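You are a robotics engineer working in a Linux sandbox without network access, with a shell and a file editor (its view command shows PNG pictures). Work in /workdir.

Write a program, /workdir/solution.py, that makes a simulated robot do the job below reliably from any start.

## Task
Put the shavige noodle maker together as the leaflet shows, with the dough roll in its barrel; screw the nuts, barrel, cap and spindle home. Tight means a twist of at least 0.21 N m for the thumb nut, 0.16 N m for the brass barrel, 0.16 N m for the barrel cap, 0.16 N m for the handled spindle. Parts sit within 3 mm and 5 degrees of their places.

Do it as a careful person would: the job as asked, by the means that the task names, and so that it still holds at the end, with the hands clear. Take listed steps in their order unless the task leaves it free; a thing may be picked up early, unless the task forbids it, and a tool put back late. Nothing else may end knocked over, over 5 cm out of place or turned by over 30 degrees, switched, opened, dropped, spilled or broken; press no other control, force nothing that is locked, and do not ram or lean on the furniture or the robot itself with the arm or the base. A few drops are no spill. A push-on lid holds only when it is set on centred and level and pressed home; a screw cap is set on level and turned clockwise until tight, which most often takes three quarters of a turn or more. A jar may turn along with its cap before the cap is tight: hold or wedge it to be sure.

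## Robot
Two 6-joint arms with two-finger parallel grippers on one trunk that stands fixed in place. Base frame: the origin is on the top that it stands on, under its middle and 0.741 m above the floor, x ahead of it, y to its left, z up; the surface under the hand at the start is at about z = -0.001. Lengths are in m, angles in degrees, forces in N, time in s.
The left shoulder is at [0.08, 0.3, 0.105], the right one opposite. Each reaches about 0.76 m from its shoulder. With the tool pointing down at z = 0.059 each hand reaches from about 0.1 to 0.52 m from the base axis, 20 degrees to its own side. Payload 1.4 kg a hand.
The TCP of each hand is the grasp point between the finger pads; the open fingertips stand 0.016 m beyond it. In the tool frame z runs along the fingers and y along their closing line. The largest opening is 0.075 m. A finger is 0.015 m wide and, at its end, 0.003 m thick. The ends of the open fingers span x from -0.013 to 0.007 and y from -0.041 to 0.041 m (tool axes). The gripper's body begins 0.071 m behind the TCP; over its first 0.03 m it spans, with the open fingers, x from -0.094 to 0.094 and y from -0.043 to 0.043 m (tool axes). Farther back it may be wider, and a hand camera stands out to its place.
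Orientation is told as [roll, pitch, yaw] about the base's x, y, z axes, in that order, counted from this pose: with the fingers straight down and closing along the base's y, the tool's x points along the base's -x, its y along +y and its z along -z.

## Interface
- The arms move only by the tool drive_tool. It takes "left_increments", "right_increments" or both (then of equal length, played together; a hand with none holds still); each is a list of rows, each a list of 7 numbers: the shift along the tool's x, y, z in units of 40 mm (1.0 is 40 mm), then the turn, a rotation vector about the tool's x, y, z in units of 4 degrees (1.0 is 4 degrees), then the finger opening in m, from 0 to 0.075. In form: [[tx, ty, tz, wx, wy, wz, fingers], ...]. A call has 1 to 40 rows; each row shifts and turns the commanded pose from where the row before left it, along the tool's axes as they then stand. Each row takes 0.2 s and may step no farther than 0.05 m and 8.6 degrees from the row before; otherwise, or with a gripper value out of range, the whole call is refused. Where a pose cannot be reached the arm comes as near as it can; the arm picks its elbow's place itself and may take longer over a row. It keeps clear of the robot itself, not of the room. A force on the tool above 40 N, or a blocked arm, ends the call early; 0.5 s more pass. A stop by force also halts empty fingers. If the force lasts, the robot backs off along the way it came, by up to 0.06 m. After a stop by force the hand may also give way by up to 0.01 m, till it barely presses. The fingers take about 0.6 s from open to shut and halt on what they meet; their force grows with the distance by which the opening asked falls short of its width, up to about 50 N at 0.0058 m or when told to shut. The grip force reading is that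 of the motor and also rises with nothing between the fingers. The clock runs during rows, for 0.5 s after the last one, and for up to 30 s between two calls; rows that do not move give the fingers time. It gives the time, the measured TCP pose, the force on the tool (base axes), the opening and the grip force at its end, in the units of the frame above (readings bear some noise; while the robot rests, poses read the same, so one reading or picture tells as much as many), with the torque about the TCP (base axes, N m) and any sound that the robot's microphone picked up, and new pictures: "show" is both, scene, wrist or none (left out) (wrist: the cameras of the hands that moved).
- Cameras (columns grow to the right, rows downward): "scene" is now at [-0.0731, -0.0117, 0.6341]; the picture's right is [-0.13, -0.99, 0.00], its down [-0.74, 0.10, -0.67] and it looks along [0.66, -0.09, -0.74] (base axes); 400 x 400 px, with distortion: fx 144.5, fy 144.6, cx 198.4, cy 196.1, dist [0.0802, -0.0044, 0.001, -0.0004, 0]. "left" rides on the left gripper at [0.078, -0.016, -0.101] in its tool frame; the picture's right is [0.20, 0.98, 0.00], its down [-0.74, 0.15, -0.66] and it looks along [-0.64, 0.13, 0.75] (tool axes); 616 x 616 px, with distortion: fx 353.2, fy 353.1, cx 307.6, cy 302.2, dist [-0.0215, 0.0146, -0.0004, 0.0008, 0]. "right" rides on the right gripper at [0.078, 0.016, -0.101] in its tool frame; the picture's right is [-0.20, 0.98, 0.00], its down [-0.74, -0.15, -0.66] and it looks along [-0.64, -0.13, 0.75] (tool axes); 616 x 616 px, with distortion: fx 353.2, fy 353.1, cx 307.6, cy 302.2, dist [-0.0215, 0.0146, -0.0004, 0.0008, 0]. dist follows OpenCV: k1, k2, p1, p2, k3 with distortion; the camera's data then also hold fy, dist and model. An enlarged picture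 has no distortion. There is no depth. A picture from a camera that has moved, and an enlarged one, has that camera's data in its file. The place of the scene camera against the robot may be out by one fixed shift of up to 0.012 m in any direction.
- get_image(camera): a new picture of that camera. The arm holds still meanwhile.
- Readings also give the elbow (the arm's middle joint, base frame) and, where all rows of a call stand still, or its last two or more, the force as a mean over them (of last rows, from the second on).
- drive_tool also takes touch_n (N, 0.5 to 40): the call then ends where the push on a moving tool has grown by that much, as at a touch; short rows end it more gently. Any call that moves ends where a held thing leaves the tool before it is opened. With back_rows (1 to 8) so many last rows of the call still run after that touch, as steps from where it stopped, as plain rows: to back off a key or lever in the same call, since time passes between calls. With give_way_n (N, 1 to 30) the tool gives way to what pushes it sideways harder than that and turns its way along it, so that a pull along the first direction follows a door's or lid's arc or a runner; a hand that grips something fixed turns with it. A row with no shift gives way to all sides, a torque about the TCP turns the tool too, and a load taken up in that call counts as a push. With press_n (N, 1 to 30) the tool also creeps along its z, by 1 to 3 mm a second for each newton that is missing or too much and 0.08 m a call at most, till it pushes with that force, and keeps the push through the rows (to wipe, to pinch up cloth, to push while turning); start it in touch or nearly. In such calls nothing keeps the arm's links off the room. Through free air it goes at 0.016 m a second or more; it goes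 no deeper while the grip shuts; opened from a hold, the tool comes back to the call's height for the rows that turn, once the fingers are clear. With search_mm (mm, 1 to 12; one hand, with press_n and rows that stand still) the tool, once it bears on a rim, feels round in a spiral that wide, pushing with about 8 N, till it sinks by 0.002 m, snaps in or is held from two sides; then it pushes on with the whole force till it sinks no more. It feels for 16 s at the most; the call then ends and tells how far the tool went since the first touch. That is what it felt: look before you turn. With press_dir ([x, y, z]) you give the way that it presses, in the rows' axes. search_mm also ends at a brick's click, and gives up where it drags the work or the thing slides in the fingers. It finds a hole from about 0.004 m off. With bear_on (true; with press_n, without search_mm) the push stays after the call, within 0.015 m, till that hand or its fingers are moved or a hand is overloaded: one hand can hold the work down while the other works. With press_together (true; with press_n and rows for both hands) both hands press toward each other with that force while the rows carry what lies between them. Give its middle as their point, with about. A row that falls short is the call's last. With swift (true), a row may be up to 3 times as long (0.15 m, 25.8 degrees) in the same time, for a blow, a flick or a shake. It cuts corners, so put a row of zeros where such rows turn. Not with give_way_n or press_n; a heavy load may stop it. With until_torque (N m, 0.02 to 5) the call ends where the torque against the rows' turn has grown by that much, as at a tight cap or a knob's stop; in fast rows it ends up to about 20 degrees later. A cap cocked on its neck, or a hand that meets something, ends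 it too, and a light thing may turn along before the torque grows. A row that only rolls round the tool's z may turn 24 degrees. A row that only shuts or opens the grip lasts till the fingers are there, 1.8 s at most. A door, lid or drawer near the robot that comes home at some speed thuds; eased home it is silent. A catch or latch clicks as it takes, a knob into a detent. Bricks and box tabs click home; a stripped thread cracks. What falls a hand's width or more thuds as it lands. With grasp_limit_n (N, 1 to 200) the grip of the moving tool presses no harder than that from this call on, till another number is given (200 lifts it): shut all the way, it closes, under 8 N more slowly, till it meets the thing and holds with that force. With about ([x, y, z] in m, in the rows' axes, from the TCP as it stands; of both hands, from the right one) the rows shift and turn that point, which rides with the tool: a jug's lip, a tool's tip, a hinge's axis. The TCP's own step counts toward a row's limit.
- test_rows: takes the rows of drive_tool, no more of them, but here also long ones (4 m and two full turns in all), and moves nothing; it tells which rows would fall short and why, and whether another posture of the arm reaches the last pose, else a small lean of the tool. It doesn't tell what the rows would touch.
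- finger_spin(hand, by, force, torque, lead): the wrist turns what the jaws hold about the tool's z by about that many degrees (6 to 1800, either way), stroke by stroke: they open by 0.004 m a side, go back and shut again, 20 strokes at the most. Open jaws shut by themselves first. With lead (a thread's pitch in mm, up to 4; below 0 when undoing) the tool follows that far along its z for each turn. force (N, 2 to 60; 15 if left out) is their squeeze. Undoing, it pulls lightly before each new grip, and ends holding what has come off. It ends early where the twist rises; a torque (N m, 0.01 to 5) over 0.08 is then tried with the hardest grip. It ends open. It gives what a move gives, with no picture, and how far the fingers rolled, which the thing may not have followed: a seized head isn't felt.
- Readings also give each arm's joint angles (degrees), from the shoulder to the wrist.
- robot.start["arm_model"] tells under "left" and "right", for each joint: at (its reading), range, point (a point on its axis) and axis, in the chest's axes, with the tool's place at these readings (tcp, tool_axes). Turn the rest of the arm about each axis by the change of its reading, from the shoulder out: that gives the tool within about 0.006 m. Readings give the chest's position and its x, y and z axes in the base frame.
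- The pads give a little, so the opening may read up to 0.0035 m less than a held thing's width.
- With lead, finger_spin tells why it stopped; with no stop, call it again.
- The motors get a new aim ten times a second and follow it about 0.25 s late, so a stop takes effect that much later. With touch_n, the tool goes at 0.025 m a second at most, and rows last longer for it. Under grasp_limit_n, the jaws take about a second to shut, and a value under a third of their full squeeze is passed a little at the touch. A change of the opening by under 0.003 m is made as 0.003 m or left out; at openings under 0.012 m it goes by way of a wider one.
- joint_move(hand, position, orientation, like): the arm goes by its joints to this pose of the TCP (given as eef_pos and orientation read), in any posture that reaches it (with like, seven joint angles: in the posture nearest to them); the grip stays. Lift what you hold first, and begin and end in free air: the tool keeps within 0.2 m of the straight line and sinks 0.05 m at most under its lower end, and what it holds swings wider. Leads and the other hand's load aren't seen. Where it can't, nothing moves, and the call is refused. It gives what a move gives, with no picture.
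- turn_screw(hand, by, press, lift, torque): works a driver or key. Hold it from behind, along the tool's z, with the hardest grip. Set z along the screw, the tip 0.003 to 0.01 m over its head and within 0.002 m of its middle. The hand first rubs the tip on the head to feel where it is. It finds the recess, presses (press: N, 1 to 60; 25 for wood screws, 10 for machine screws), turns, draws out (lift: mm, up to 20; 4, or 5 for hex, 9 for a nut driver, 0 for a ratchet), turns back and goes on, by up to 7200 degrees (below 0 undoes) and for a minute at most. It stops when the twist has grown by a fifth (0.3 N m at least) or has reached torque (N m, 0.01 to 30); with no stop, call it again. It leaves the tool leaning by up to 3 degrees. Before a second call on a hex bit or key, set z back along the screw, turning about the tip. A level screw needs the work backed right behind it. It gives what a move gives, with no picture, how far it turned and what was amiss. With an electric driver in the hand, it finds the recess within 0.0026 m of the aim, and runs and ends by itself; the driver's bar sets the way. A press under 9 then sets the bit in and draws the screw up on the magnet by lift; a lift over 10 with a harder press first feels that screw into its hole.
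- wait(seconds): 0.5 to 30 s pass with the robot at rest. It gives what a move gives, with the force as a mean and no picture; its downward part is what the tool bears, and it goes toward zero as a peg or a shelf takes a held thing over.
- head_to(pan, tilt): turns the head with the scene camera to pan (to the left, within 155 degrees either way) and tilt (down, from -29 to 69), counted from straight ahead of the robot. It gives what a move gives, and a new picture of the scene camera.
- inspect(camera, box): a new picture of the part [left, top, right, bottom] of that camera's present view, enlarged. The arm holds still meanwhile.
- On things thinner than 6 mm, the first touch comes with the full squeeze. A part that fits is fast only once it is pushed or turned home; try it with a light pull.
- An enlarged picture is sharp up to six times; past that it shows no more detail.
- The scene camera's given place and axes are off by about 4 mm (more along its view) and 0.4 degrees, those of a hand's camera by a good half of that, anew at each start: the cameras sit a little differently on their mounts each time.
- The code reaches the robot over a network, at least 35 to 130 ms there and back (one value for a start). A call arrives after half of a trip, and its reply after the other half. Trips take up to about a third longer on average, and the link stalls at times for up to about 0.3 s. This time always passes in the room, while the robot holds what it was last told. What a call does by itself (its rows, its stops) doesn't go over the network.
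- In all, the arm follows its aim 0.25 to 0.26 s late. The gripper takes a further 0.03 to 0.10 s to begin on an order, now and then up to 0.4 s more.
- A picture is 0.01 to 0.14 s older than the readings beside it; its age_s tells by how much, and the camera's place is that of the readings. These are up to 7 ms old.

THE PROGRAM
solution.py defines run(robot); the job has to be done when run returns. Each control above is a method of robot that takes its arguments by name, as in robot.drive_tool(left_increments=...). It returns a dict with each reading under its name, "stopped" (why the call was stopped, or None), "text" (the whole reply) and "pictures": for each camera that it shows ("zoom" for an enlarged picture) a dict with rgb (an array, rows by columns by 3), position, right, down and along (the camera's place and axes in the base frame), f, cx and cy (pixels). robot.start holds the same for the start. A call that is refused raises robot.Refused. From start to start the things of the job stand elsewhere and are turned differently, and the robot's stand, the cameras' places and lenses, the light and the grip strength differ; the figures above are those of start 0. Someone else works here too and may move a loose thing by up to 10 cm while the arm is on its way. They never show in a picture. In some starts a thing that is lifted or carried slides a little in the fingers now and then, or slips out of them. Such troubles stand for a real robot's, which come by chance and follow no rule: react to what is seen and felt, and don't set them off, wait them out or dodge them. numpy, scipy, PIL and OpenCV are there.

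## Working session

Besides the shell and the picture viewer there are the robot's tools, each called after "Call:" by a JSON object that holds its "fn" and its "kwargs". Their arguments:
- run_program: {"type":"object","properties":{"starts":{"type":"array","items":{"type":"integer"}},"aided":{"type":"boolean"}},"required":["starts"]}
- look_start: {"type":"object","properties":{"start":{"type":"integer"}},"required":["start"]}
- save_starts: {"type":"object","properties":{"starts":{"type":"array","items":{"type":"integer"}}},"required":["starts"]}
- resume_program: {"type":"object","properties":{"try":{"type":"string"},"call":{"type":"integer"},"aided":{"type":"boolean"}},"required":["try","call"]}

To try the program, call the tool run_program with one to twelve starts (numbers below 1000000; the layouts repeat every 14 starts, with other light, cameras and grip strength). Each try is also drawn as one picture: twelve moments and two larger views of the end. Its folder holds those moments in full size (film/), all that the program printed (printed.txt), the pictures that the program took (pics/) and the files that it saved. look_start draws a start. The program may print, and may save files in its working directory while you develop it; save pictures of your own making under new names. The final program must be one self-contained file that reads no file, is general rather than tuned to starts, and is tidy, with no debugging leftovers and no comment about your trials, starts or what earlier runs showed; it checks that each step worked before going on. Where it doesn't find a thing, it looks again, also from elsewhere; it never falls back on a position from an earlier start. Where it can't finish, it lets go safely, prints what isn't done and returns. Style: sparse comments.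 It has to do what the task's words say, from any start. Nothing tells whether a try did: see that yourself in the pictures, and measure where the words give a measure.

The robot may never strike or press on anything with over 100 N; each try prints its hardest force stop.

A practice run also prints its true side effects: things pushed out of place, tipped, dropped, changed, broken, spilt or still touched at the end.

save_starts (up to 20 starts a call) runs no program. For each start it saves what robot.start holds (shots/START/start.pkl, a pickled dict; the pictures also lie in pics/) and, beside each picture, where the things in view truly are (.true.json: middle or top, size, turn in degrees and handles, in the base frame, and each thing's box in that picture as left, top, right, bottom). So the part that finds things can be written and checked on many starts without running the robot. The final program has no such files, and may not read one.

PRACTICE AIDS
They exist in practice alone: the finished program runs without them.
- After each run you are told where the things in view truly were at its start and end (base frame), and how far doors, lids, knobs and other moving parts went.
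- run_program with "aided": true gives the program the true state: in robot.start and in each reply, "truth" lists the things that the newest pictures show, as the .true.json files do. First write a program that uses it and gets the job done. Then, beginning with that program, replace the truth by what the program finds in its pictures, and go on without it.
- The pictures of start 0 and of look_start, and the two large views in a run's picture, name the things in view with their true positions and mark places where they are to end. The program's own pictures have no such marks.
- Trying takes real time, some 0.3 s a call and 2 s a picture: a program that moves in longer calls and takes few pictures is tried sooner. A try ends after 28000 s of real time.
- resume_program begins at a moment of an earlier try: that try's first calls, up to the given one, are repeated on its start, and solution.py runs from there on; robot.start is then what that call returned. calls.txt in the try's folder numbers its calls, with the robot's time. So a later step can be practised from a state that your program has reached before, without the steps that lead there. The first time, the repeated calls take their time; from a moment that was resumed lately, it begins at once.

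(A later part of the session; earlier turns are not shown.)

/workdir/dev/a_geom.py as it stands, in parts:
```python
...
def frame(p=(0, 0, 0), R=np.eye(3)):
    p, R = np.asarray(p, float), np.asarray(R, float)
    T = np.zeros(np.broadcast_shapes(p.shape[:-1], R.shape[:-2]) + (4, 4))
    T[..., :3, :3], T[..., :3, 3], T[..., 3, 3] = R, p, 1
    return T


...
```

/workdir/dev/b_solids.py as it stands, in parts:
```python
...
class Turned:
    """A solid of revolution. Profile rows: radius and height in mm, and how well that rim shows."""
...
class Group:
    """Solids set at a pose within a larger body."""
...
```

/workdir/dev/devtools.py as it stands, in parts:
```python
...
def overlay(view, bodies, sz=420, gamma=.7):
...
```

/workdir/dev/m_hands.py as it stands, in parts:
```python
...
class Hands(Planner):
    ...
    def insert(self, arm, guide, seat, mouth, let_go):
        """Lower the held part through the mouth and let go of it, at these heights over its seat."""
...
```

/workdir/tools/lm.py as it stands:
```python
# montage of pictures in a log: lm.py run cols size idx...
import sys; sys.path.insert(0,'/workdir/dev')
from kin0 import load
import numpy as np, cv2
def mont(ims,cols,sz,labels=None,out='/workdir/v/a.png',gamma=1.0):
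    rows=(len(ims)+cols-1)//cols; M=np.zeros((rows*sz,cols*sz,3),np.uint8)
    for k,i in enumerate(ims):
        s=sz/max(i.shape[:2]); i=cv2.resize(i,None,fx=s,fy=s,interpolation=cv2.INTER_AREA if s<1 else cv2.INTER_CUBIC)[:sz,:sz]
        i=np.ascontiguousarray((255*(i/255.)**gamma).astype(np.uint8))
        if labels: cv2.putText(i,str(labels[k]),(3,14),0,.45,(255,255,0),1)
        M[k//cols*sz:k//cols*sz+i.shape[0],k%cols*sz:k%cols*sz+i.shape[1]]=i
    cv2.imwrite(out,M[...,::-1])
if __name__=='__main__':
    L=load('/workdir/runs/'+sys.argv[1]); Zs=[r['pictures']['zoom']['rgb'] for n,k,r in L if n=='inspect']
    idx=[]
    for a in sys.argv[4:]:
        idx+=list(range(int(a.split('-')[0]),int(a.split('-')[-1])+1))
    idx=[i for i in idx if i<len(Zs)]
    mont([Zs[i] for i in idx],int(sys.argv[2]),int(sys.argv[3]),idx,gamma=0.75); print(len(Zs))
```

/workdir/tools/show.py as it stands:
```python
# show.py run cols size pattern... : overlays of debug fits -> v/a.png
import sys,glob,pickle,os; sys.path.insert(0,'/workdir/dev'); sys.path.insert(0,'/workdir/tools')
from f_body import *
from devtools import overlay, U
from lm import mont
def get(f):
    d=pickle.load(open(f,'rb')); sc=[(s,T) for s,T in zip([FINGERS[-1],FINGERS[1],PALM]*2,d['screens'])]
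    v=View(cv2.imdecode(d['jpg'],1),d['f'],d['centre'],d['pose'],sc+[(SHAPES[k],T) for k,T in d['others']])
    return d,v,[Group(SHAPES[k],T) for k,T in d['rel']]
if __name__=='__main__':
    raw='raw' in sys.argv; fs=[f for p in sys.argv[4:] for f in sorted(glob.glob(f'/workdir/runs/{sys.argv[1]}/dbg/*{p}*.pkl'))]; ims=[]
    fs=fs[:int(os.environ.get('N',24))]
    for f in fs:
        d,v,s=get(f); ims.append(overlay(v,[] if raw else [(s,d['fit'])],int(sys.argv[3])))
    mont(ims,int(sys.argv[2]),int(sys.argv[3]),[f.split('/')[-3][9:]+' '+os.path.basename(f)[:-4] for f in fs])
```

```bash
cd /workdir && for s in 0 2 4 10; do grep reconcile runs/036_start$s/log.txt | tail -1 | cut -c1-100; grep "found dough" runs/036_start$s/log.txt | head -1; done; cat > /tmp/d2.py <<'EOF'
import sys,glob; sys.path.insert(0,'/workdir/dev'); sys.path.insert(0,'/workdir/tools')
from show import *
S=[Turned([(0,0,0),(16.8,0,1),(19,5.6,.5),(19,32.3,0),(18,36,1),(0,36,0)])]
ims=[];ns=[]
for pat,k in (('check_dough',-1),('held_dough',0)):
  for r in sorted(glob.glob('runs/036_start*')):
    fs=sorted(glob.glob(r+'/dbg/*%s.pkl'%pat))[:2]
    if not fs: continue
    d,v,s=get(fs[k]); T=d['guess'] if k==0 else d['fit']; w=norm(d['screens'][0][:3,3]-d['screens'][1][:3,3])/MM
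    ims.append(overlay(v,[([Group(S,frame(R=np.diag([1,(w+1)/38 if k==0 else 1,1])))],T)],800 if k==0 else 480)[-480:,160*(k==0):][:,:480]); ns.append(r[9:]+pat)
mont(ims,4,480,ns)
EOF
python /tmp/d2.py
```

```text
84 146s reconcile [0.83 0.92 0.87 1.1  1.77 0.38] [331.29 -46.45  -0.55]
84 146s found dough 0.81 [ 487.35 -152.81   17.31] [0.01 0.09 1.  ]
76 138s reconcile [0.86 0.9  0.88 0.52 0.64 0.37] [ 302.37 -261.01   -5.02]
76 138s found dough 0.85 [ 213.01 -550.41   12.81] [-0. -0.  1.]
81 147s reconcile [0.69 0.94 0.84 1.75 0.74 0.39] [ 331.65 -255.92   -8.47]
81 147s found dough 0.84 [ 356.07 -438.74   10.05] [-0.09 -0.08  0.99]
81 147s reconcile [0.85 0.52 1.09 0.45 0.8  0.22] [ 325.59 -338.5    -2.67]
81 147s found dough 0.84 [ 449.52 -312.52   14.47] [-0.02 -0.01  1.  ]
```

View /workdir/v/a.png

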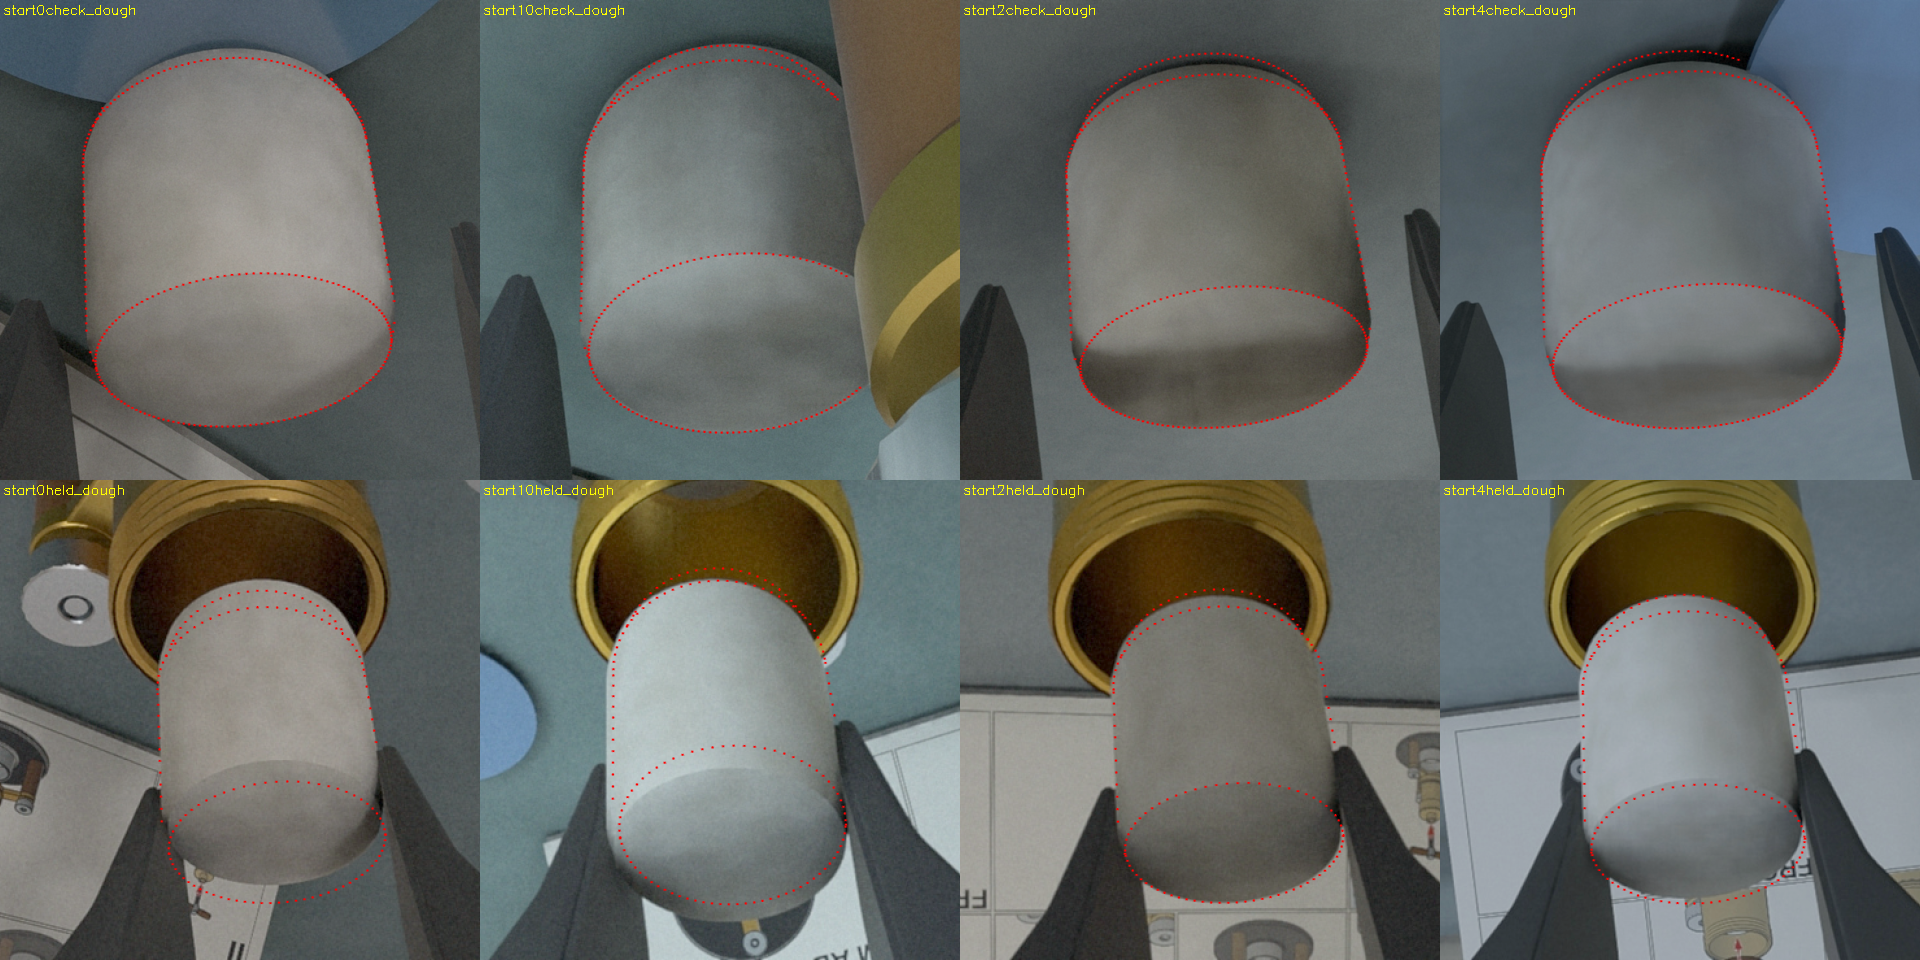

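```bash
cd /workdir && grep -B12 -A3 "TROUBLE the right arm did not" runs/036_start2/log.txt | head -24 | cut -c1-140; sed -n '250,258p' runs/036_start2/calls.log | cut -c1-330; echo ==5; sed -n '70,75p' runs/036_start5/calls.log | cut -c1-300;  grep -B5 -m1 TROUBLE runs/036_start5/log.txt | cut -c1-140; echo == 4;  grep -B6 -A12 -m1 TROUBLE runs/036_start4/log.txt | cut -c1-140
```

```text
214 292s height 7.5
214 292s wind nut right 0.0 -113.83 126.17
216 296s    target base score 0.83 seen 0.23 [-1.88 -0.71 -0.47 -0.    0.44 -0.09]
220 307s stroke 1921.68 26.8 [ 0.95  3.51 10.79] [ 3.1 -1.2  1.8] [ 0.02 -0.24  0.08]
224 318s stroke 1682.68 27.3 [ 0.54  2.53 10.94] [ 4.1 -1.6  0.1] [ 0.02 -0.17  0.1 ]
228 330s stroke 1443.17 26.4 [ 0.6   2.79 11.1 ] [ 4.4 -2.3  1.2] [ 0.17 -0.06  0.07]
232 341s stroke 1203.77 27.1 [ 1.    3.33 11.42] [ 5.7 -1.2  2.6] [-0.02  0.16  0.08]
236 354s stroke 964.56 27.1 [ 0.61  2.83 10.7 ] [ 3.2 -0.7  2.6] [-0.01  0.08  0.09]
240 366s stroke 725.45 26.4 [0.36 2.73 9.96] [ 3.1 -1.1  0.1] [ 0.04 -0.31  0.06]
244 376s stroke 486.05 27.3 [ 0.34  3.04 10.28] [5.  0.4 0.7] [-0.04  0.13  0.1 ]
248 388s stroke 246.54 27.1 [ 0.57  2.27 10.6 ] [8.1 1.1 1.8] [-0.02  0.19  0.12]
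252 399s stroke 45.33 26.4 [-0.37  2.16  9.37] [6.  1.2 1.5] [-0.07  0.13  0.05]
254 404s TROUBLE the right arm did not get where it was sent
255 405s TROUBLE the right arm did not get where it was sent
258 412s    target base score 0.80 seen 0.22 [ 1.52  0.12 -0.12  0.06 -0.07 -0.78]
258 412s    gauge nut score 0.82 seen 1.00 [-0.51  0.82  0.2  -0.16  0.52 -0.  ]
258 412s off seat nut [-0.19  0.16  0.36] 0.94
--
507 857s    target barrel score 0.75 seen 0.82 [-0.31  0.48  0.08  0.2   0.26  0.  ]
507 857s align [-0.04  0.7  -0.72 -0.05  0.36  0.  ]
509 858s    held dough score 0.77 seen 0.73 [-0.29 -0.03  0.16 -0.04  0.15  0.  ]
509 858s    target barrel score 0.74 seen 0.81 [-0.09 -0.4  -0.01 -0.06 -0.04  0.  ]
509 858s enter [ 1.19  0.71  5.23 -0.01 -1.99 -0.01] [1.2 1.  3.4]
510 860s lowered [-10.4   -1.45  -5.54  -0.49   2.77   0.01] [3.8 0.3 3.5]
250 392.5 drive_tool {'right_increments': 13, 'swift': True} None 
251 394.3 drive_tool {'right_increments': 1, 'grasp_limit_n': 25} None 
252 399.1 drive_tool {'right_increments': 13, 'swift': True, 'until_torque': 0.2} None 
253 401.0 drive_tool {'right_increments': 1} None 
254 403.8 drive_tool {'right_increments': 11, 'swift': True} None 
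255 405.2 drive_tool {'right_increments': 4} None 
256 406.1 joint_move {'hand': 'right', 'position': [0.36119656232537, -0.26360937757630204, 0.1417997672934981], 'orientation': [-0.8000000000000012, -1.1000000000000079, 125.80000000000001], 'like': [14.0, 2.4, 0.0, 98.1, 79.0, 88.7, -111.8]} None 
257 412.4 drive_tool {'right_increments': 28} None 
258 412.4 inspect {'camera': 'right', 'box': [0, 0, 346, 346]} None 1.76 times; it has an f, cx and cy of its own
==5
70 123.8 drive_tool {'right_increments': 15} None 
71 123.8 inspect {'camera': 'right', 'box': [153, 136, 461, 445]} None 1.98 times; it has an f, cx and cy of its own
72 123.8 inspect {'camera': 'right', 'box': [209, 0, 478, 270]} None 2.26 times; it has an f, cx and cy of its own
73 129.2 drive_tool {'right_increments': 21} None 
74 129.2 inspect {'camera': 'scene', 'box': [137, 85, 203, 151]} None 6.15 times; it has an f, cx and cy of its own
75 129.2 inspect {'camera': 'scene', 'box': [185, 82, 252, 149]} None 6.04 times; it has an f, cx and cy of its own
66 114s reconcile [0.74 1.29 1.36 2.36 1.83 2.4 ] [ 299.08 -343.5   -10.16]
68 120s fingers 0.82 [-0.83 -0.53  0.1 ]
69 120s    base base score 0.41 seen 1.00 [-5.48 -2.82 -0.68  0.29  1.07  0.16]
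71 124s fingers 0.83 [-0.84 -0.55  0.06]
72 124s    base base score 0.42 seen 0.97 [-1.63  3.62 -0.88  1.25  0.6  -0.27]
72 124s TROUBLE a pose is out of reach
== 4
444 750s align [ 0.45  0.63 -0.3   0.11  0.86 -0.  ]
446 751s    held barrel score 0.76 seen 1.00 [ 0.06  0.09 -0.    0.1  -0.25 -0.  ]
446 751s    target collar score 0.68 seen 0.67 [ 0.03 -0.59 -0.03  0.07 -0.16 -0.31]
446 751s enter [ 0.52 -0.15  7.44 -0.01 -1.49 -0.  ] [-1.4 -0.4 -2.5]
447 752s lowered [-0.14 -0.2   0.11 -0.14  0.08 -0.  ] [ 2.7 -0.7  0.3]
450 754s    target collar score 0.00 seen 0.00 [ 0.22  0.08 -0.92 -0.06  0.18 -0.  ]
450 754s TROUBLE the collar is not where it was
452 759s work 0.61 [-0.7   0.14 -0.6   0.02  0.17 -0.19]
454 763s    target collar score 0.72 seen 0.30 [ 1.46 -0.83  0.3   0.13 -0.03  0.4 ]
454 763s    gauge barrel score 0.85 seen 1.00 [ 0.14  0.24  0.19 -0.26 -0.09  0.  ]
454 763s off seat barrel [0.17 0.22 6.19] 0.27
454 763s height 6.19
454 763s wind barrel right 0.0 -111.11 128.89
456 766s    target collar score 0.71 seen 0.33 [-1.17  1.2  -0.66 -0.05 -0.02 -0.26]
460 778s stroke 503.05 48.3 [-1.25  1.46 37.25] [ 5.9 -0.8  2.5] [0.02 0.01 0.11]
464 791s stroke 263.85 49.0 [-1.46  0.46 37.24] [ 3.7 -1.8  1.8] [ 0.12 -0.09  0.06]
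468 802s stroke 45.85 48.3 [-0.8  -0.81 36.97] [2.6 1.4 0.4] [-0.01 -0.25  0.13]
473 812s strain barrel 0.71 103.89
473 812s stroke 20.85 48.3 [-1.24 -0.75 37.12] [-6.5 -3.3 -0.9] [ 0.32 -0.58  0.72]
```

```bash
cd /workdir && sed -n '/STEP 6/,$p' runs/036_start7/log.txt | grep -v "stroke\|held\|target\|align" | cut -c1-140 | head -60; sed -n '316,321p' runs/036_start7/calls.log | cut -c1-330; grep -h lowered runs/036_start{4,10}/log.txt | cut -c1-90
```

```text
272 452s STEP 6 nut
272 452s move nut goal 1 lean 15.0 27.0 cost 0.9 0.23 0.41 0.0
277 474s    check nut score 0.89 seen 1.00 [-0.61 -0.07 -0.78 -0.06  0.15 -0.  ]
279 476s    check nut score 0.15 seen 0.76 [ 5.93 -2.38  0.84  1.4   1.1  -0.  ]
279 476s miss [ 8.93  1.57  3.24  1.08  0.39 -0.91]
280 476s miss [ 7.63  0.29  3.57  0.2  -0.67 -0.62]
281 477s miss [ 5.57  0.94  3.18 -0.08 -1.28 -0.28]
282 478s miss [ 6.11 -0.17  1.91  0.29  0.47 -0.33]
284 481s shut 15.7
284 481s TROUBLE the fingers did not close on the nut
319 540s TROUBLE the right arm did not get where it was sent
355 594s found nut 0.85 [ 305.71 -106.34    7.41] [-0.26 -0.97 -0.02]
355 594s move nut goal 0 lean -22.5 27.0 cost 0.8 0.23 2.79 0.0
358 625s    check nut score 0.79 seen 1.00 [-1.6   0.52  1.65 -0.03 -0.01  0.  ]
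360 627s    check nut score 0.85 seen 1.00 [ 0.31  0.06 -0.3   0.25  0.5  -0.  ]
360 627s miss [ 3.31 -0.64  0.74  0.   -0.15 -0.  ]
361 628s miss [ 0.64 -0.6   0.19  0.26  0.24  0.11]
362 629s shut 26.6
377 641s enter [-0.   -0.26  1.51 -0.82 -0.36 -0.  ] [ 2.7 -1.9  2. ]
379 642s enter [-0.06 -0.06  6.86 -1.13 -0.33 -0.  ] [ 2.8 -0.6  1.4]
380 643s lowered [ 0.03  0.2  -0.9   0.18  0.33  0.  ] [-0.1 -1.   0.4]
383 645s    gauge nut score 0.74 seen 1.00 [ 0.29 -0.87  3.03 -0.99  0.33 -0.01]
383 645s off seat nut [-0.72 -0.56 10.53] 1.04
386 662s    gauge nut score 0.88 seen 1.00 [ 0.1   0.12  0.72 -0.45 -1.07  0.  ]
386 662s off seat nut [ 0.15 -0.05  8.22] 1.16
386 662s height 7.5
386 662s wind nut right 25.0 -37.0 113.0
451 806s strain nut 0.47 8.32
454 809s    gauge nut score 0.82 seen 1.00 [-0.1  -0.08  0.3   0.28 -2.05 -0.  ]
454 809s height 0.18
454 809s SAVE 7
454 809s STEP 7 nut
454 809s TROUBLE no hand can bring the nut to its place
454 809s TROUBLE no hand can bring the nut to its place
454 809s TROUBLE no hand can bring the nut to its place
454 809s TROUBLE no hand can bring the nut to its place
454 809s TROUBLE no hand can bring the nut to its place
454 809s TROUBLE no hand can bring the nut to its place
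454 809s TROUBLE no hand can bring the nut to its place
316 522.8 drive_tool {'left_increments': 39} None 
317 522.8 inspect {'camera': 'scene', 'box': [0, 244, 67, 310]} None 6.41 times; it has an f, cx and cy of its own
318 531.4 drive_tool {'left_increments': 39} None 
319 539.8 drive_tool {'right_increments': 39} None 
320 540.6 joint_move {'hand': 'right', 'position': [0.3510006965999658, 0.014800698885662818, 0.23280049187591373], 'orientation': [1.8999999999999995, -26.500000000000007, 43.4], 'like': [46.8, 28.1, 0.0, 44.9, 80.5, 89.6, 3.0]} None 
321 549.0 drive_tool {'right_increments': 39} None 
102 180s lowered [-1.12 -0.67 -0.49 -0.06  0.65 -0.  ] [5.1 1.1 3. ]
121 203s lowered [-1.1   0.18  0.24 -0.12  0.2   0.  ] [2.8 1.4 8. ]
141 228s lowered [ 0.39 -0.14  0.8  -0.1  -0.09 -0.  ] [ 1.2 -0.4  4. ]
165 254s lowered [ 1.08  0.25  0.49  0.22 -0.38 -0.  ] [0.1 0.2 4.4]
187 275s lowered [ 0.15  0.8  -0.12  0.08 -0.28  0.03] [4.8 1.  0.2]
208 297s lowered [-0.22  0.51  0.31  0.09 -0.04  0.  ] [ 3.5 -0.2  3.5]
274 436s lowered [ 0.06 -0.6   0.2   0.11 -0.09 -0.  ] [3.5 2.  3.8]
350 578s lowered [ 0.86 -0.27 -0.6   0.12 -0.4   0.  ] [3.3 2.7 1.8]
417 723s lowered [ 0.27 -0.02 -0.75  0.   -0.01  0.  ] [ 3.2 -0.4  3.7]
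447 752s lowered [-0.14 -0.2   0.11 -0.14  0.08 -0.  ] [ 2.7 -0.7  0.3]
496 837s lowered [-2.98 -0.55  0.1  -0.04  0.62  0.  ] [6.  1.9 5.7]
535 871s lowered [ 1.14 -0.09  1.99  0.02  0.25  0.  ] [-1.4  0.8  4.8]
564 898s lowered [ 1.1   0.04 -0.07 -0.11  0.12  0.  ] [-2.9  0.4 -4. ]
632 1011s lowered [ 0.03 -0.69 -0.65 -0.27  0.23 -0.  ] [1.3 0.9 2.1]
96 181s lowered [-0.37 -0.23  0.89 -0.29 -0.14 -0.  ] [ 3.2 -2.1  0.8]
113 204s lowered [ 0.33  0.27 -0.16  0.06  0.18 -0.  ] [-0.2  0.3  2. ]
139 231s lowered [ 0.88  0.33  0.78 -0.13  0.25 -0.  ] [-1.2  0.5  3.6]
165 257s lowered [ 0.25 -0.11  0.95 -0.12 -0.14 -0.  ] [-0.3  0.3  4.1]
187 280s lowered [ 0.4   0.66 -0.53  0.11  0.7  -0.  ] [ 5.8 -0.5  0.5]
216 310s lowered [ 0.17 -0.11  0.04 -0.22  0.03 -0.  ] [4.  0.3 1.7]
284 460s lowered [-0.23  0.39  1.21  0.27 -0.39 -0.  ] [5.9 1.1 3.8]
354 604s lowered [ 0.26  0.4  -0.16  0.16  0.02  0.  ] [ 5.3 -1.5  2.9]
434 756s lowered [-0.46  0.2  -0.5   0.1   0.14 -0.  ] [ 6.  -0.8  4.7]
459 781s lowered [-0.02  0.56 -0.09  0.17 -0.15  0.  ] [6.  0.8 0.2]
506 858s lowered [-9.81  1.87 -1.64  0.29  2.38 -0.  ] [ 6.8 -0.5  4.3]
531 884s lowered [-0.04  0.08  1.03 -0.15  0.12  0.  ] [-1.4  1.7  0.2]
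551 905s lowered [ 0.31 -0.06 -0.48  0.07  0.43 -0.  ] [ 4.8 -0.5  5.1]
608 1012s lowered [-1.36 -0.38  0.82 -0.19  0.25 -0.  ] [ 3.5 -1.8  2.7]
```

```bash
cd /workdir && sed -n '268,288p' runs/036_start7/calls.log | cut -c1-200; N=8 python tools/show.py '036_start7' 4 480 0277_check 0279_check; cp v/a.png v/b.png; ls runs/036_start7/dbg/*plan.jpg; grep -A12 "STEP" runs/032_start7/log.txt | tail -8 | cut -c1-130; head -60 runs/036_start5/log.txt | cut -c1-120 | grep -v fingers;  N=20 python tools/show.py '036_start5' 6 320 00[3-7]?_base
```

```text
268 448.7 drive_tool {'left_increments': 2} None 
269 449.7 drive_tool {'left_increments': 2} None 
270 450.6 drive_tool {'left_increments': 1} None 
271 452.0 drive_tool {'left_increments': 4} None 
272 452.0 inspect {'camera': 'left', 'box': [6, 2, 363, 359]} None 1.71 times; it has an f, cx and cy of its own
273 455.0 joint_move {'hand': 'left', 'position': [0.295646325365305, 0.022363577929552913, 0.14377812001129694], 'orientation': [-1.6966587749441926, -1.3586317231228957, -0.5662203730505697], 'like'
274 463.0 drive_tool {'left_increments': 37} None 
275 471.8 drive_tool {'right_increments': 40} None 
276 473.6 drive_tool {'right_increments': 6} None 
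277 473.6 inspect {'camera': 'right', 'box': [212, 149, 351, 288]} None 4.41 times; it has an f, cx and cy of its own
278 475.5 drive_tool {'right_increments': 6} None 
279 475.5 inspect {'camera': 'right', 'box': [233, 236, 346, 349]} None 5.44 times; it has an f, cx and cy of its own
280 476.4 drive_tool {'right_increments': 1} None 
281 477.3 drive_tool {'right_increments': 1} None 
282 478.1 drive_tool {'right_increments': 1} None 
283 478.9 drive_tool {'right_increments': 1} None 
284 481.0 drive_tool {'right_increments': 1, 'grasp_limit_n': 25} None 
285 482.0 drive_tool {'right_increments': 1} None 
286 483.4 drive_tool {'right_increments': 4} None 
287 492.1 drive_tool {'right_increments': 40} None 
288 494.4 drive_tool {'right_increments': 7} None 
runs/036_start7/dbg/0037_plan.jpg
runs/036_start7/dbg/0087_plan.jpg
runs/036_start7/dbg/0290_plan.jpg
runs/036_start7/dbg/0323_plan.jpg
runs/036_start7/dbg/0355_plan.jpg
  File "/workdir/dev/o_job.py", line 55, in fetch
    self.pick(arm, parts[i], holds.tools[hold], holds.widths[hold])
    ~~~~~~~~~^^^^^^^^^^^^^^^^^^^^^^^^^^^^^^^^^^^^^^^^^^^^^^^^^^^^^^
  File "/workdir/dev/m_hands.py", line 33, in pick
    raise Trouble("the %s is not where it was" % part.kind)
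a_geom.Trouble: the nut is not where it was

201 317s 296.27 42.98
36 50s found base 0.82 [ 296.52 -339.6    52.95] [-0.  0.  1.]
36 50s    base base score 0.82 seen 1.00 [-0.08  0.06  0.12  0.    0.   -0.  ]
36 50s reconcile [0. 0. 0. 0. 0. 0.] [ 295.25 -338.64    4.33]
40 71s    base base score 0.73 seen 1.00 [  9.51 -20.24   3.77  -1.87  -1.43   0.16]
40 71s reconcile [0.04 0.06 0.09 0.03 0.   0.1 ] [ 293.65 -340.05   -2.35]
43 74s    base base score 0.75 seen 1.00 [-0.33  0.41  1.28  0.11  0.26  0.11]
43 74s reconcile [0.09 0.29 0.15 0.19 0.29 0.27] [ 293.32 -340.57   -1.81]
46 78s    base base score 0.79 seen 1.00 [ 0.09 -0.92  0.02 -0.11  0.03  0.09]
46 78s reconcile [0.09 0.39 0.23 0.11 0.26 0.28] [ 293.28 -340.9    -2.15]
49 81s    base base score 0.72 seen 1.00 [ 1.54  0.8   1.58 -0.   -0.12  0.25]
49 81s reconcile [0.76 0.92 0.64 0.25 0.51 0.4 ] [ 293.12 -340.96   -2.42]
52 85s    base base score 0.71 seen 1.00 [ 0.38  0.34 -0.09 -0.02 -0.03  0.09]
52 85s reconcile [0.78 0.82 0.65 0.23 0.44 0.41] [ 293.09 -340.97   -2.23]
54 88s    base base score 0.75 seen 1.00 [ 0.05  0.49 -1.39  0.06  0.21  0.02]
54 88s reconcile [0.84 0.85 1.23 0.22 0.55 0.4 ] [ 293.15 -340.79   -2.1 ]
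56 90s    base base score 0.71 seen 1.00 [-0.17  0.53 -0.91  0.09 -0.19 -0.06]
56 90s reconcile [0.89 0.79 1.28 0.22 0.48 0.36] [ 293.03 -340.81   -1.96]
58 92s    base base score 0.76 seen 1.00 [ 0.22  0.79 -0.8   0.09  0.01  0.07]
58 92s reconcile [0.77 0.95 1.32 0.24 0.49 0.35] [ 293.02 -340.92   -2.64]
58 92s left offsets [ 0.   -0.21  0.36  2.39 -0.24  0.45] mount [ 2.51 -1.12 -1.47]
63 108s    base base score 0.51 seen 0.88 [ -1.96  17.44 -10.46   2.98   1.48   0.5 ]
63 108s reconcile [0.71 0.91 1.26 0.24 0.46 0.33] [ 293.73 -340.24   -5.73]
66 114s    base base score 0.54 seen 0.92 [ -6.53 -25.68  -6.87   1.17   2.01  -2.26]
66 114s reconcile [0.74 1.29 1.36 2.36 1.83 2.4 ] [ 299.08 -343.5   -10.16]
69 120s    base base score 0.41 seen 1.00 [-5.48 -2.82 -0.68  0.29  1.07  0.16]
72 124s    base base score 0.42 seen 0.97 [-1.63  3.62 -0.88  1.25  0.6  -0.27]
72 124s TROUBLE a pose is out of reach
103 158s found base 0.82 [ 296.67 -339.74   52.74] [-0.  0.  1.]
103 158s    base base score 0.82 seen 1.00 [-0.24  0.19  0.33  0.01  0.01  0.  ]
103 158s reconcile [0. 0. 0. 0. 0. 0.] [ 295.2  -338.64    4.28]
106 180s    base base score 0.71 seen 1.00 [  7.04 -17.7    2.71  -1.78  -1.41   0.2 ]
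106 180s reconcile [0.04 0.06 0.09 0.03 0.   0.11] [ 293.49 -340.18   -2.49]
108 182s    base base score 0.75 seen 1.00 [-0.19  0.35  1.38  0.09  0.26  0.04]
108 182s reconcile [0.07 0.26 0.15 0.16 0.3  0.15] [ 293.19 -340.74   -1.99]
110 185s    base base score 0.71 seen 1.00 [ 1.15  0.12  1.8  -0.09 -0.06  0.16]
110 185s reconcile [0.51 0.64 0.62 0.23 0.15 0.17] [ 293.01 -340.85   -3.05]
112 188s    base base score 0.73 seen 1.00 [ 0.95  0.87 -0.43  0.09 -0.03  0.11]
112 188s reconcile [0.85 0.69 0.73 0.12 0.27 0.26] [ 292.96 -340.96   -2.36]
114 192s    base base score 0.77 seen 1.00 [ 0.38  0.56 -1.39  0.12  0.08  0.05]
114 192s reconcile [0.91 0.77 0.97 0.3  0.29 0.24] [ 292.99 -340.54   -2.11]
116 195s    base base score 0.70 seen 1.00 [ 0.3  -0.17  0.29 -0.04 -0.15  0.  ]
116 195s reconcile [0.86 0.76 0.9  0.28 0.28 0.23] [ 293.01 -340.5    -2.39]
118 198s    base base score 0.72 seen 1.00 [-1.05  0.09 -1.22  0.09  0.08 -0.04]
118 198s reconcile [1.03 0.62 1.22 0.3  0.52 0.23] [ 292.98 -340.49   -1.72]
120 200s    base base score 0.78 seen 1.00 [ 0.23 -0.02  0.28 -0.05  0.03  0.02]
120 200s reconcile [1.01 0.58 1.15 0.29 0.49 0.22] [ 292.98 -340.47   -1.6 ]
120 200s left offsets [ 0.   -0.38  0.3   2.54 -0.27  0.28] mount [ 2.19 -1.11 -1.63]
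125 215s    base base score 0.52 seen 0.89 [-2.88 19.4  -9.25  3.05  1.67  0.2 ]
125 215s reconcile [0.95 0.56 1.11 0.28 0.46 0.21] [ 293.82 -339.96   -4.44]
127 221s    base base score 0.47 seen 0.89 [ -3.98 -25.34 -11.81   1.62   0.29   0.93]
```

View /workdir/v/b.png

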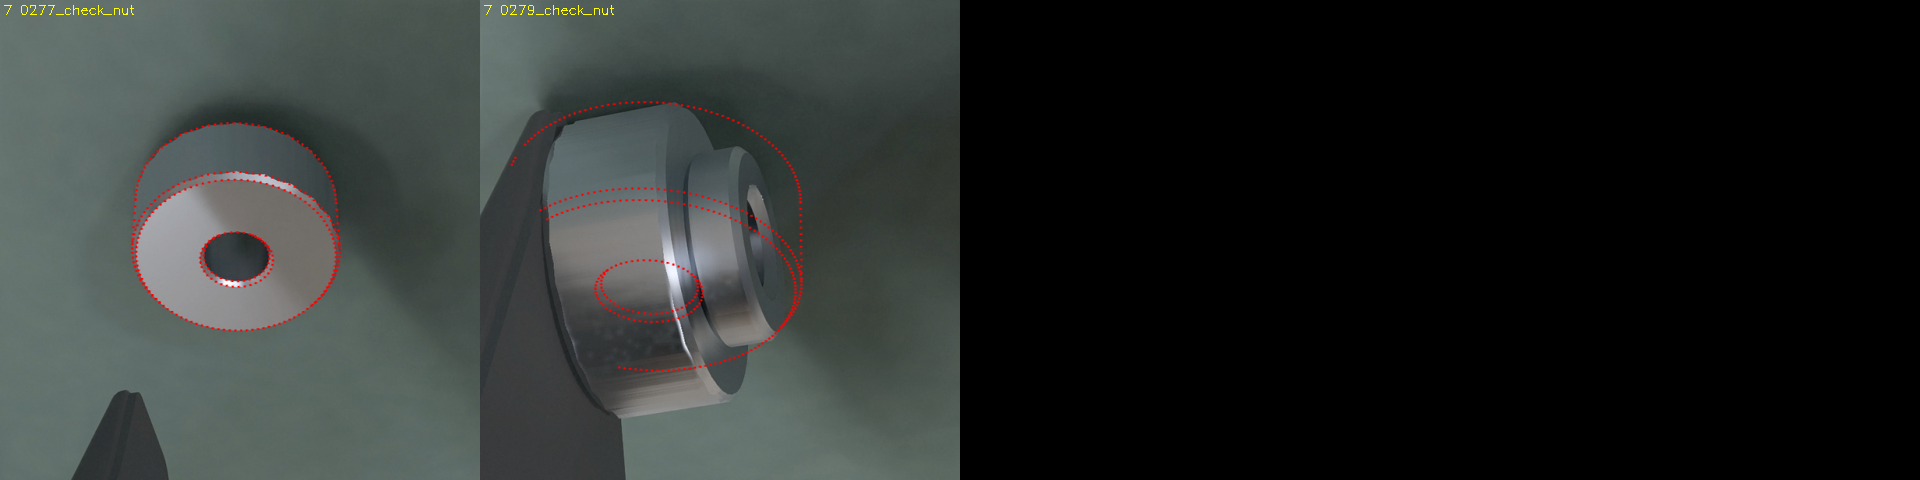

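View /workdir/v/a.png

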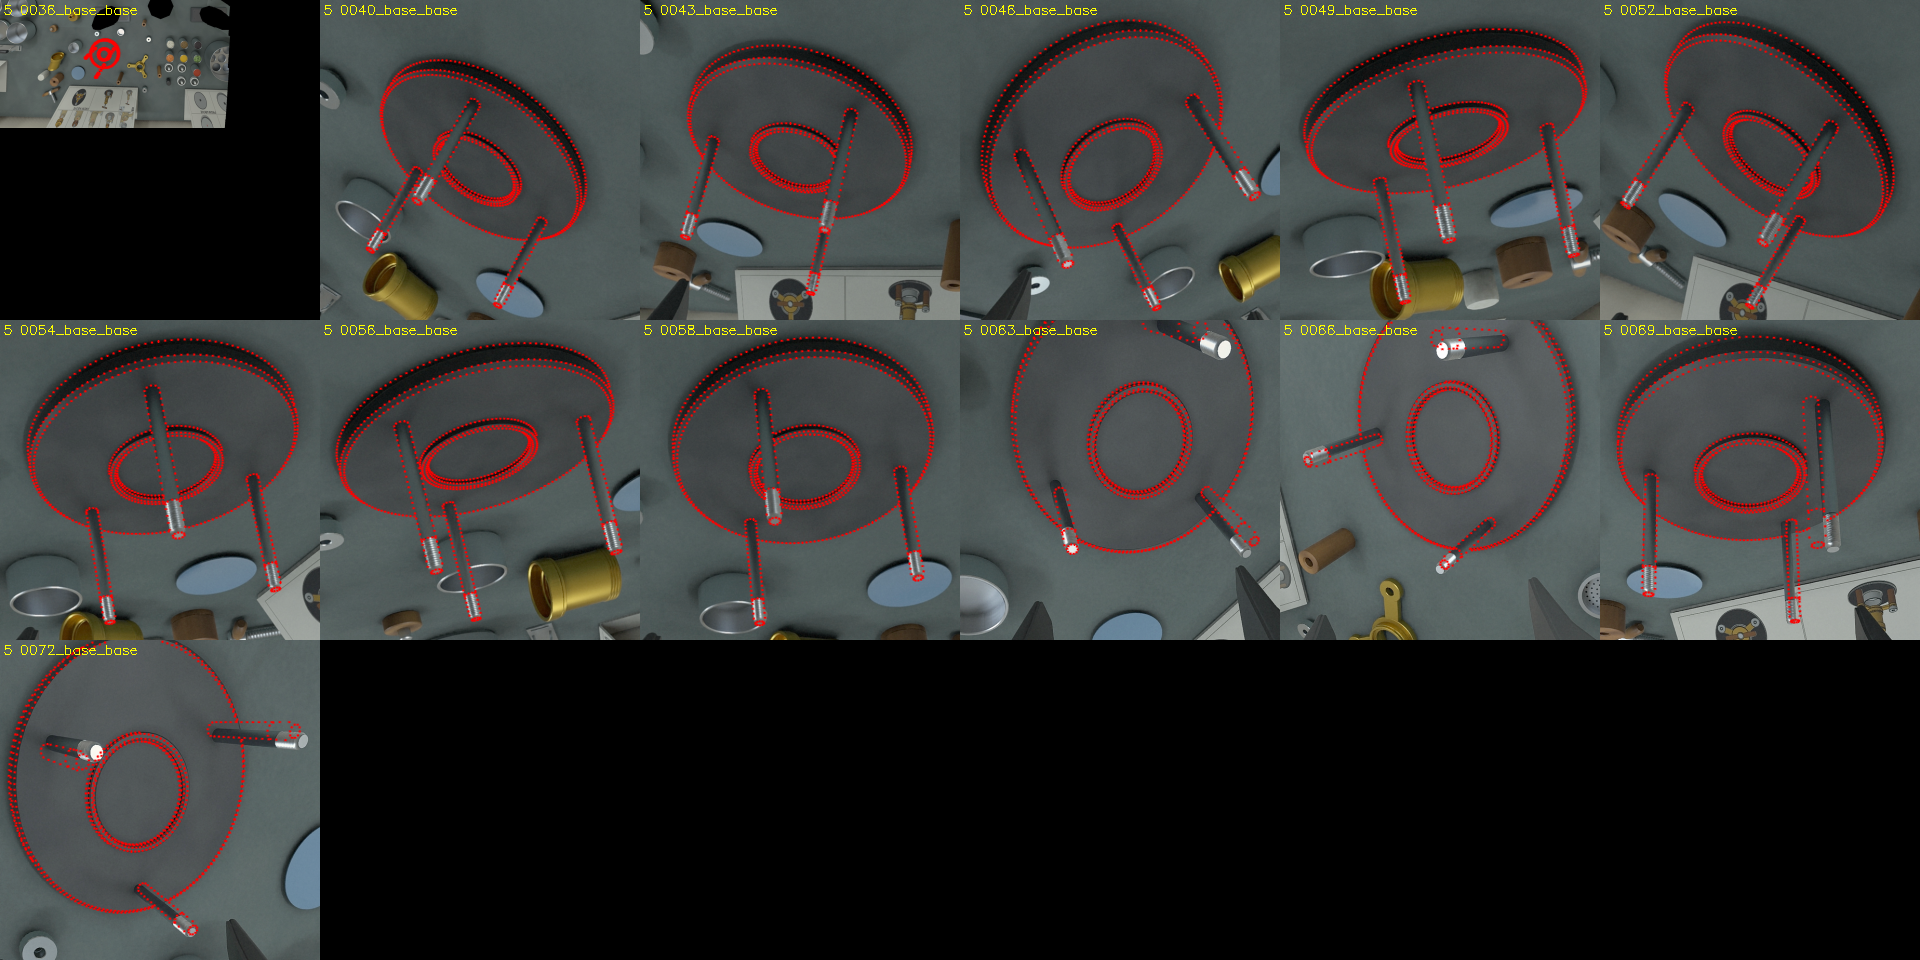

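```bash
cd /workdir && sed -n '273,279p' runs/036_start7/calls.txt | cut -c1-400; ls runs/036_start7; for s in 0 2 4 7 10; do echo == $s; grep -n "increments': 40}" runs/036_start$s/calls.log | cut -d' ' -f1,4 | tr '\n' ' '; echo; grep -A1 "check" runs/036_start$s/log.txt | grep miss | cut -c1-38 | tr '\n' '|'; echo; done
```

```text
273 455.0 s joint_move
274 463.0 s drive_tool
275 471.8 s drive_tool
276 473.6 s drive_tool
277 473.7 s inspect
278 475.5 s drive_tool
279 475.6 s inspect
calls.log
calls.txt
dbg
film
film.png
log.txt
pics
printed.txt
solution.py
state_0.pkl
state_1.pkl
state_2.pkl
state_3.pkl
state_4.pkl
state_5.pkl
state_6.pkl
state_7.pkl
== 0
197:197 {'left_increments': 198:198 {'right_increments': 
88 167s miss [-1.05  1.3  -0.6   0.2  |109 190s miss [-0.72  0.85  1.06 -0.07|130 224s miss [ 1.17  0.19 -0.06  0.01|152 246s miss [ 1.24  0.95 -1.86  0.1 |173 268s miss [ 2.16 -0.3   0.23  0.13|202 313s miss [ 0.02  0.63  0.12 -0.22|277 477s miss [ 0.92  0.41 -2.55  0.16|357 646s miss [ 5.7  -2.61  3.8   0.44|470 844s miss [ 1.13  0.31  0.95 -0.1 |487 866s miss [ 0.25 -0.38  1.6  -0.01|556 964s miss [ 0.88 -0.32 -1.12  0.1 |
== 2
607:607 {'left_increments': 612:612 {'left_increments': 617:617 {'right_increments': 620:620 {'right_increments': 713:713 {'left_increments': 718:718 {'left_increments': 723:723 {'right_increments': 
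80 157s miss [-0.09 -0.28  1.04  0.11 |100 179s miss [ 2.16  0.25  2.78  0.06|121 200s miss [ 1.19  0.61  1.98  0.4 |140 219s miss [-1.16  0.01 -0.68 -0.13|159 240s miss [ 0.4   0.48  0.31 -0.09|183 267s miss [ 1.1   2.13  2.67  0.61|278 444s miss [ 1.57 -0.13  1.75  0.44|350 584s miss [-0.06  0.38 -1.04 -0.12|417 732s miss [ 0.11 -3.19  0.73 -0.42|446 762s miss [ 0.92  1.35  2.46  0.13|492 845s miss [ 2.11 -1.35  1.55 -0.19|
== 4
59:59 {'left_increments': 
85 165s miss [ 0.35  0.43  0.29 -0.11 |109 190s miss [-1.2  -0.11 -0.65 -0.13|128 213s miss [ 0.58 -0.9  -0.82 -0.03|148 237s miss [-1.88 -0.43  1.85  0.42|172 262s miss [-0.24 -0.93  0.69 -0.14|194 285s miss [ 0.65  1.34  3.28  0.53|264 426s miss [0.19 0.13 2.73 0.8  0.0|330 563s miss [ 1.23  1.35  2.27  0.38|406 712s miss [ 0.84 -0.34 -0.5  -0.01|424 733s miss [ 1.08  0.61 -0.23  1.6 |481 823s miss [ 0.37  1.93  1.28  0.33|506 848s miss [-1.22  2.65  0.89  0.5 |542 880s miss [ 0.65  0.47  5.39 -0.14|606 990s miss [-0.83 -1.31 -2.54  0.11|
== 7
155:155 {'right_increments': 275:275 {'right_increments': 287:287 {'right_increments': 384:384 {'left_increments': 
91 173s miss [-0.04  2.13  0.32  0.5  |108 195s miss [ 0.83  0.92  0.72  0.29|132 229s miss [ 1.45 -0.29  0.41 -0.17|159 266s miss [ 0.71  2.03  1.52  0.28|187 302s miss [ 1.95 -1.91  0.03 -0.07|208 325s miss [ 1.13 -1.35  1.54 -0.44|279 476s miss [ 8.93  1.57  3.24  1.08|360 627s miss [ 3.31 -0.64  0.74  0.  |
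== 10
34:34 {'left_increments': 59:59 {'left_increments': 
85 168s miss [ 0.04 -0.36  0.47 -0.02 |103 191s miss [ 1.18  0.69  2.1   0.27|120 213s miss [ 1.7   0.84  1.5   0.05|146 240s miss [ 1.36  0.2   0.36  0.07|172 266s miss [ 2.16  0.44  1.68  0.05|194 292s miss [ 1.18  0.87  2.8   0.55|272 448s miss [ 0.87 -0.92  0.8  -0.59|339 589s miss [-0.73  0.17  0.03  0.24|411 735s miss [ 0.44 -1.08 -0.86 -0.06|441 765s miss [-0.08 -0.34  1.16 -0.01|489 842s miss [ 0.57 -0.46  0.84  0.18|516 870s miss [-0.31 -0.34  1.25 -0.03|538 893s miss [ 0.15 -0.82  0.75  0.04|594 998s miss [-0.06 -0.69  1.04 -0.34|
```

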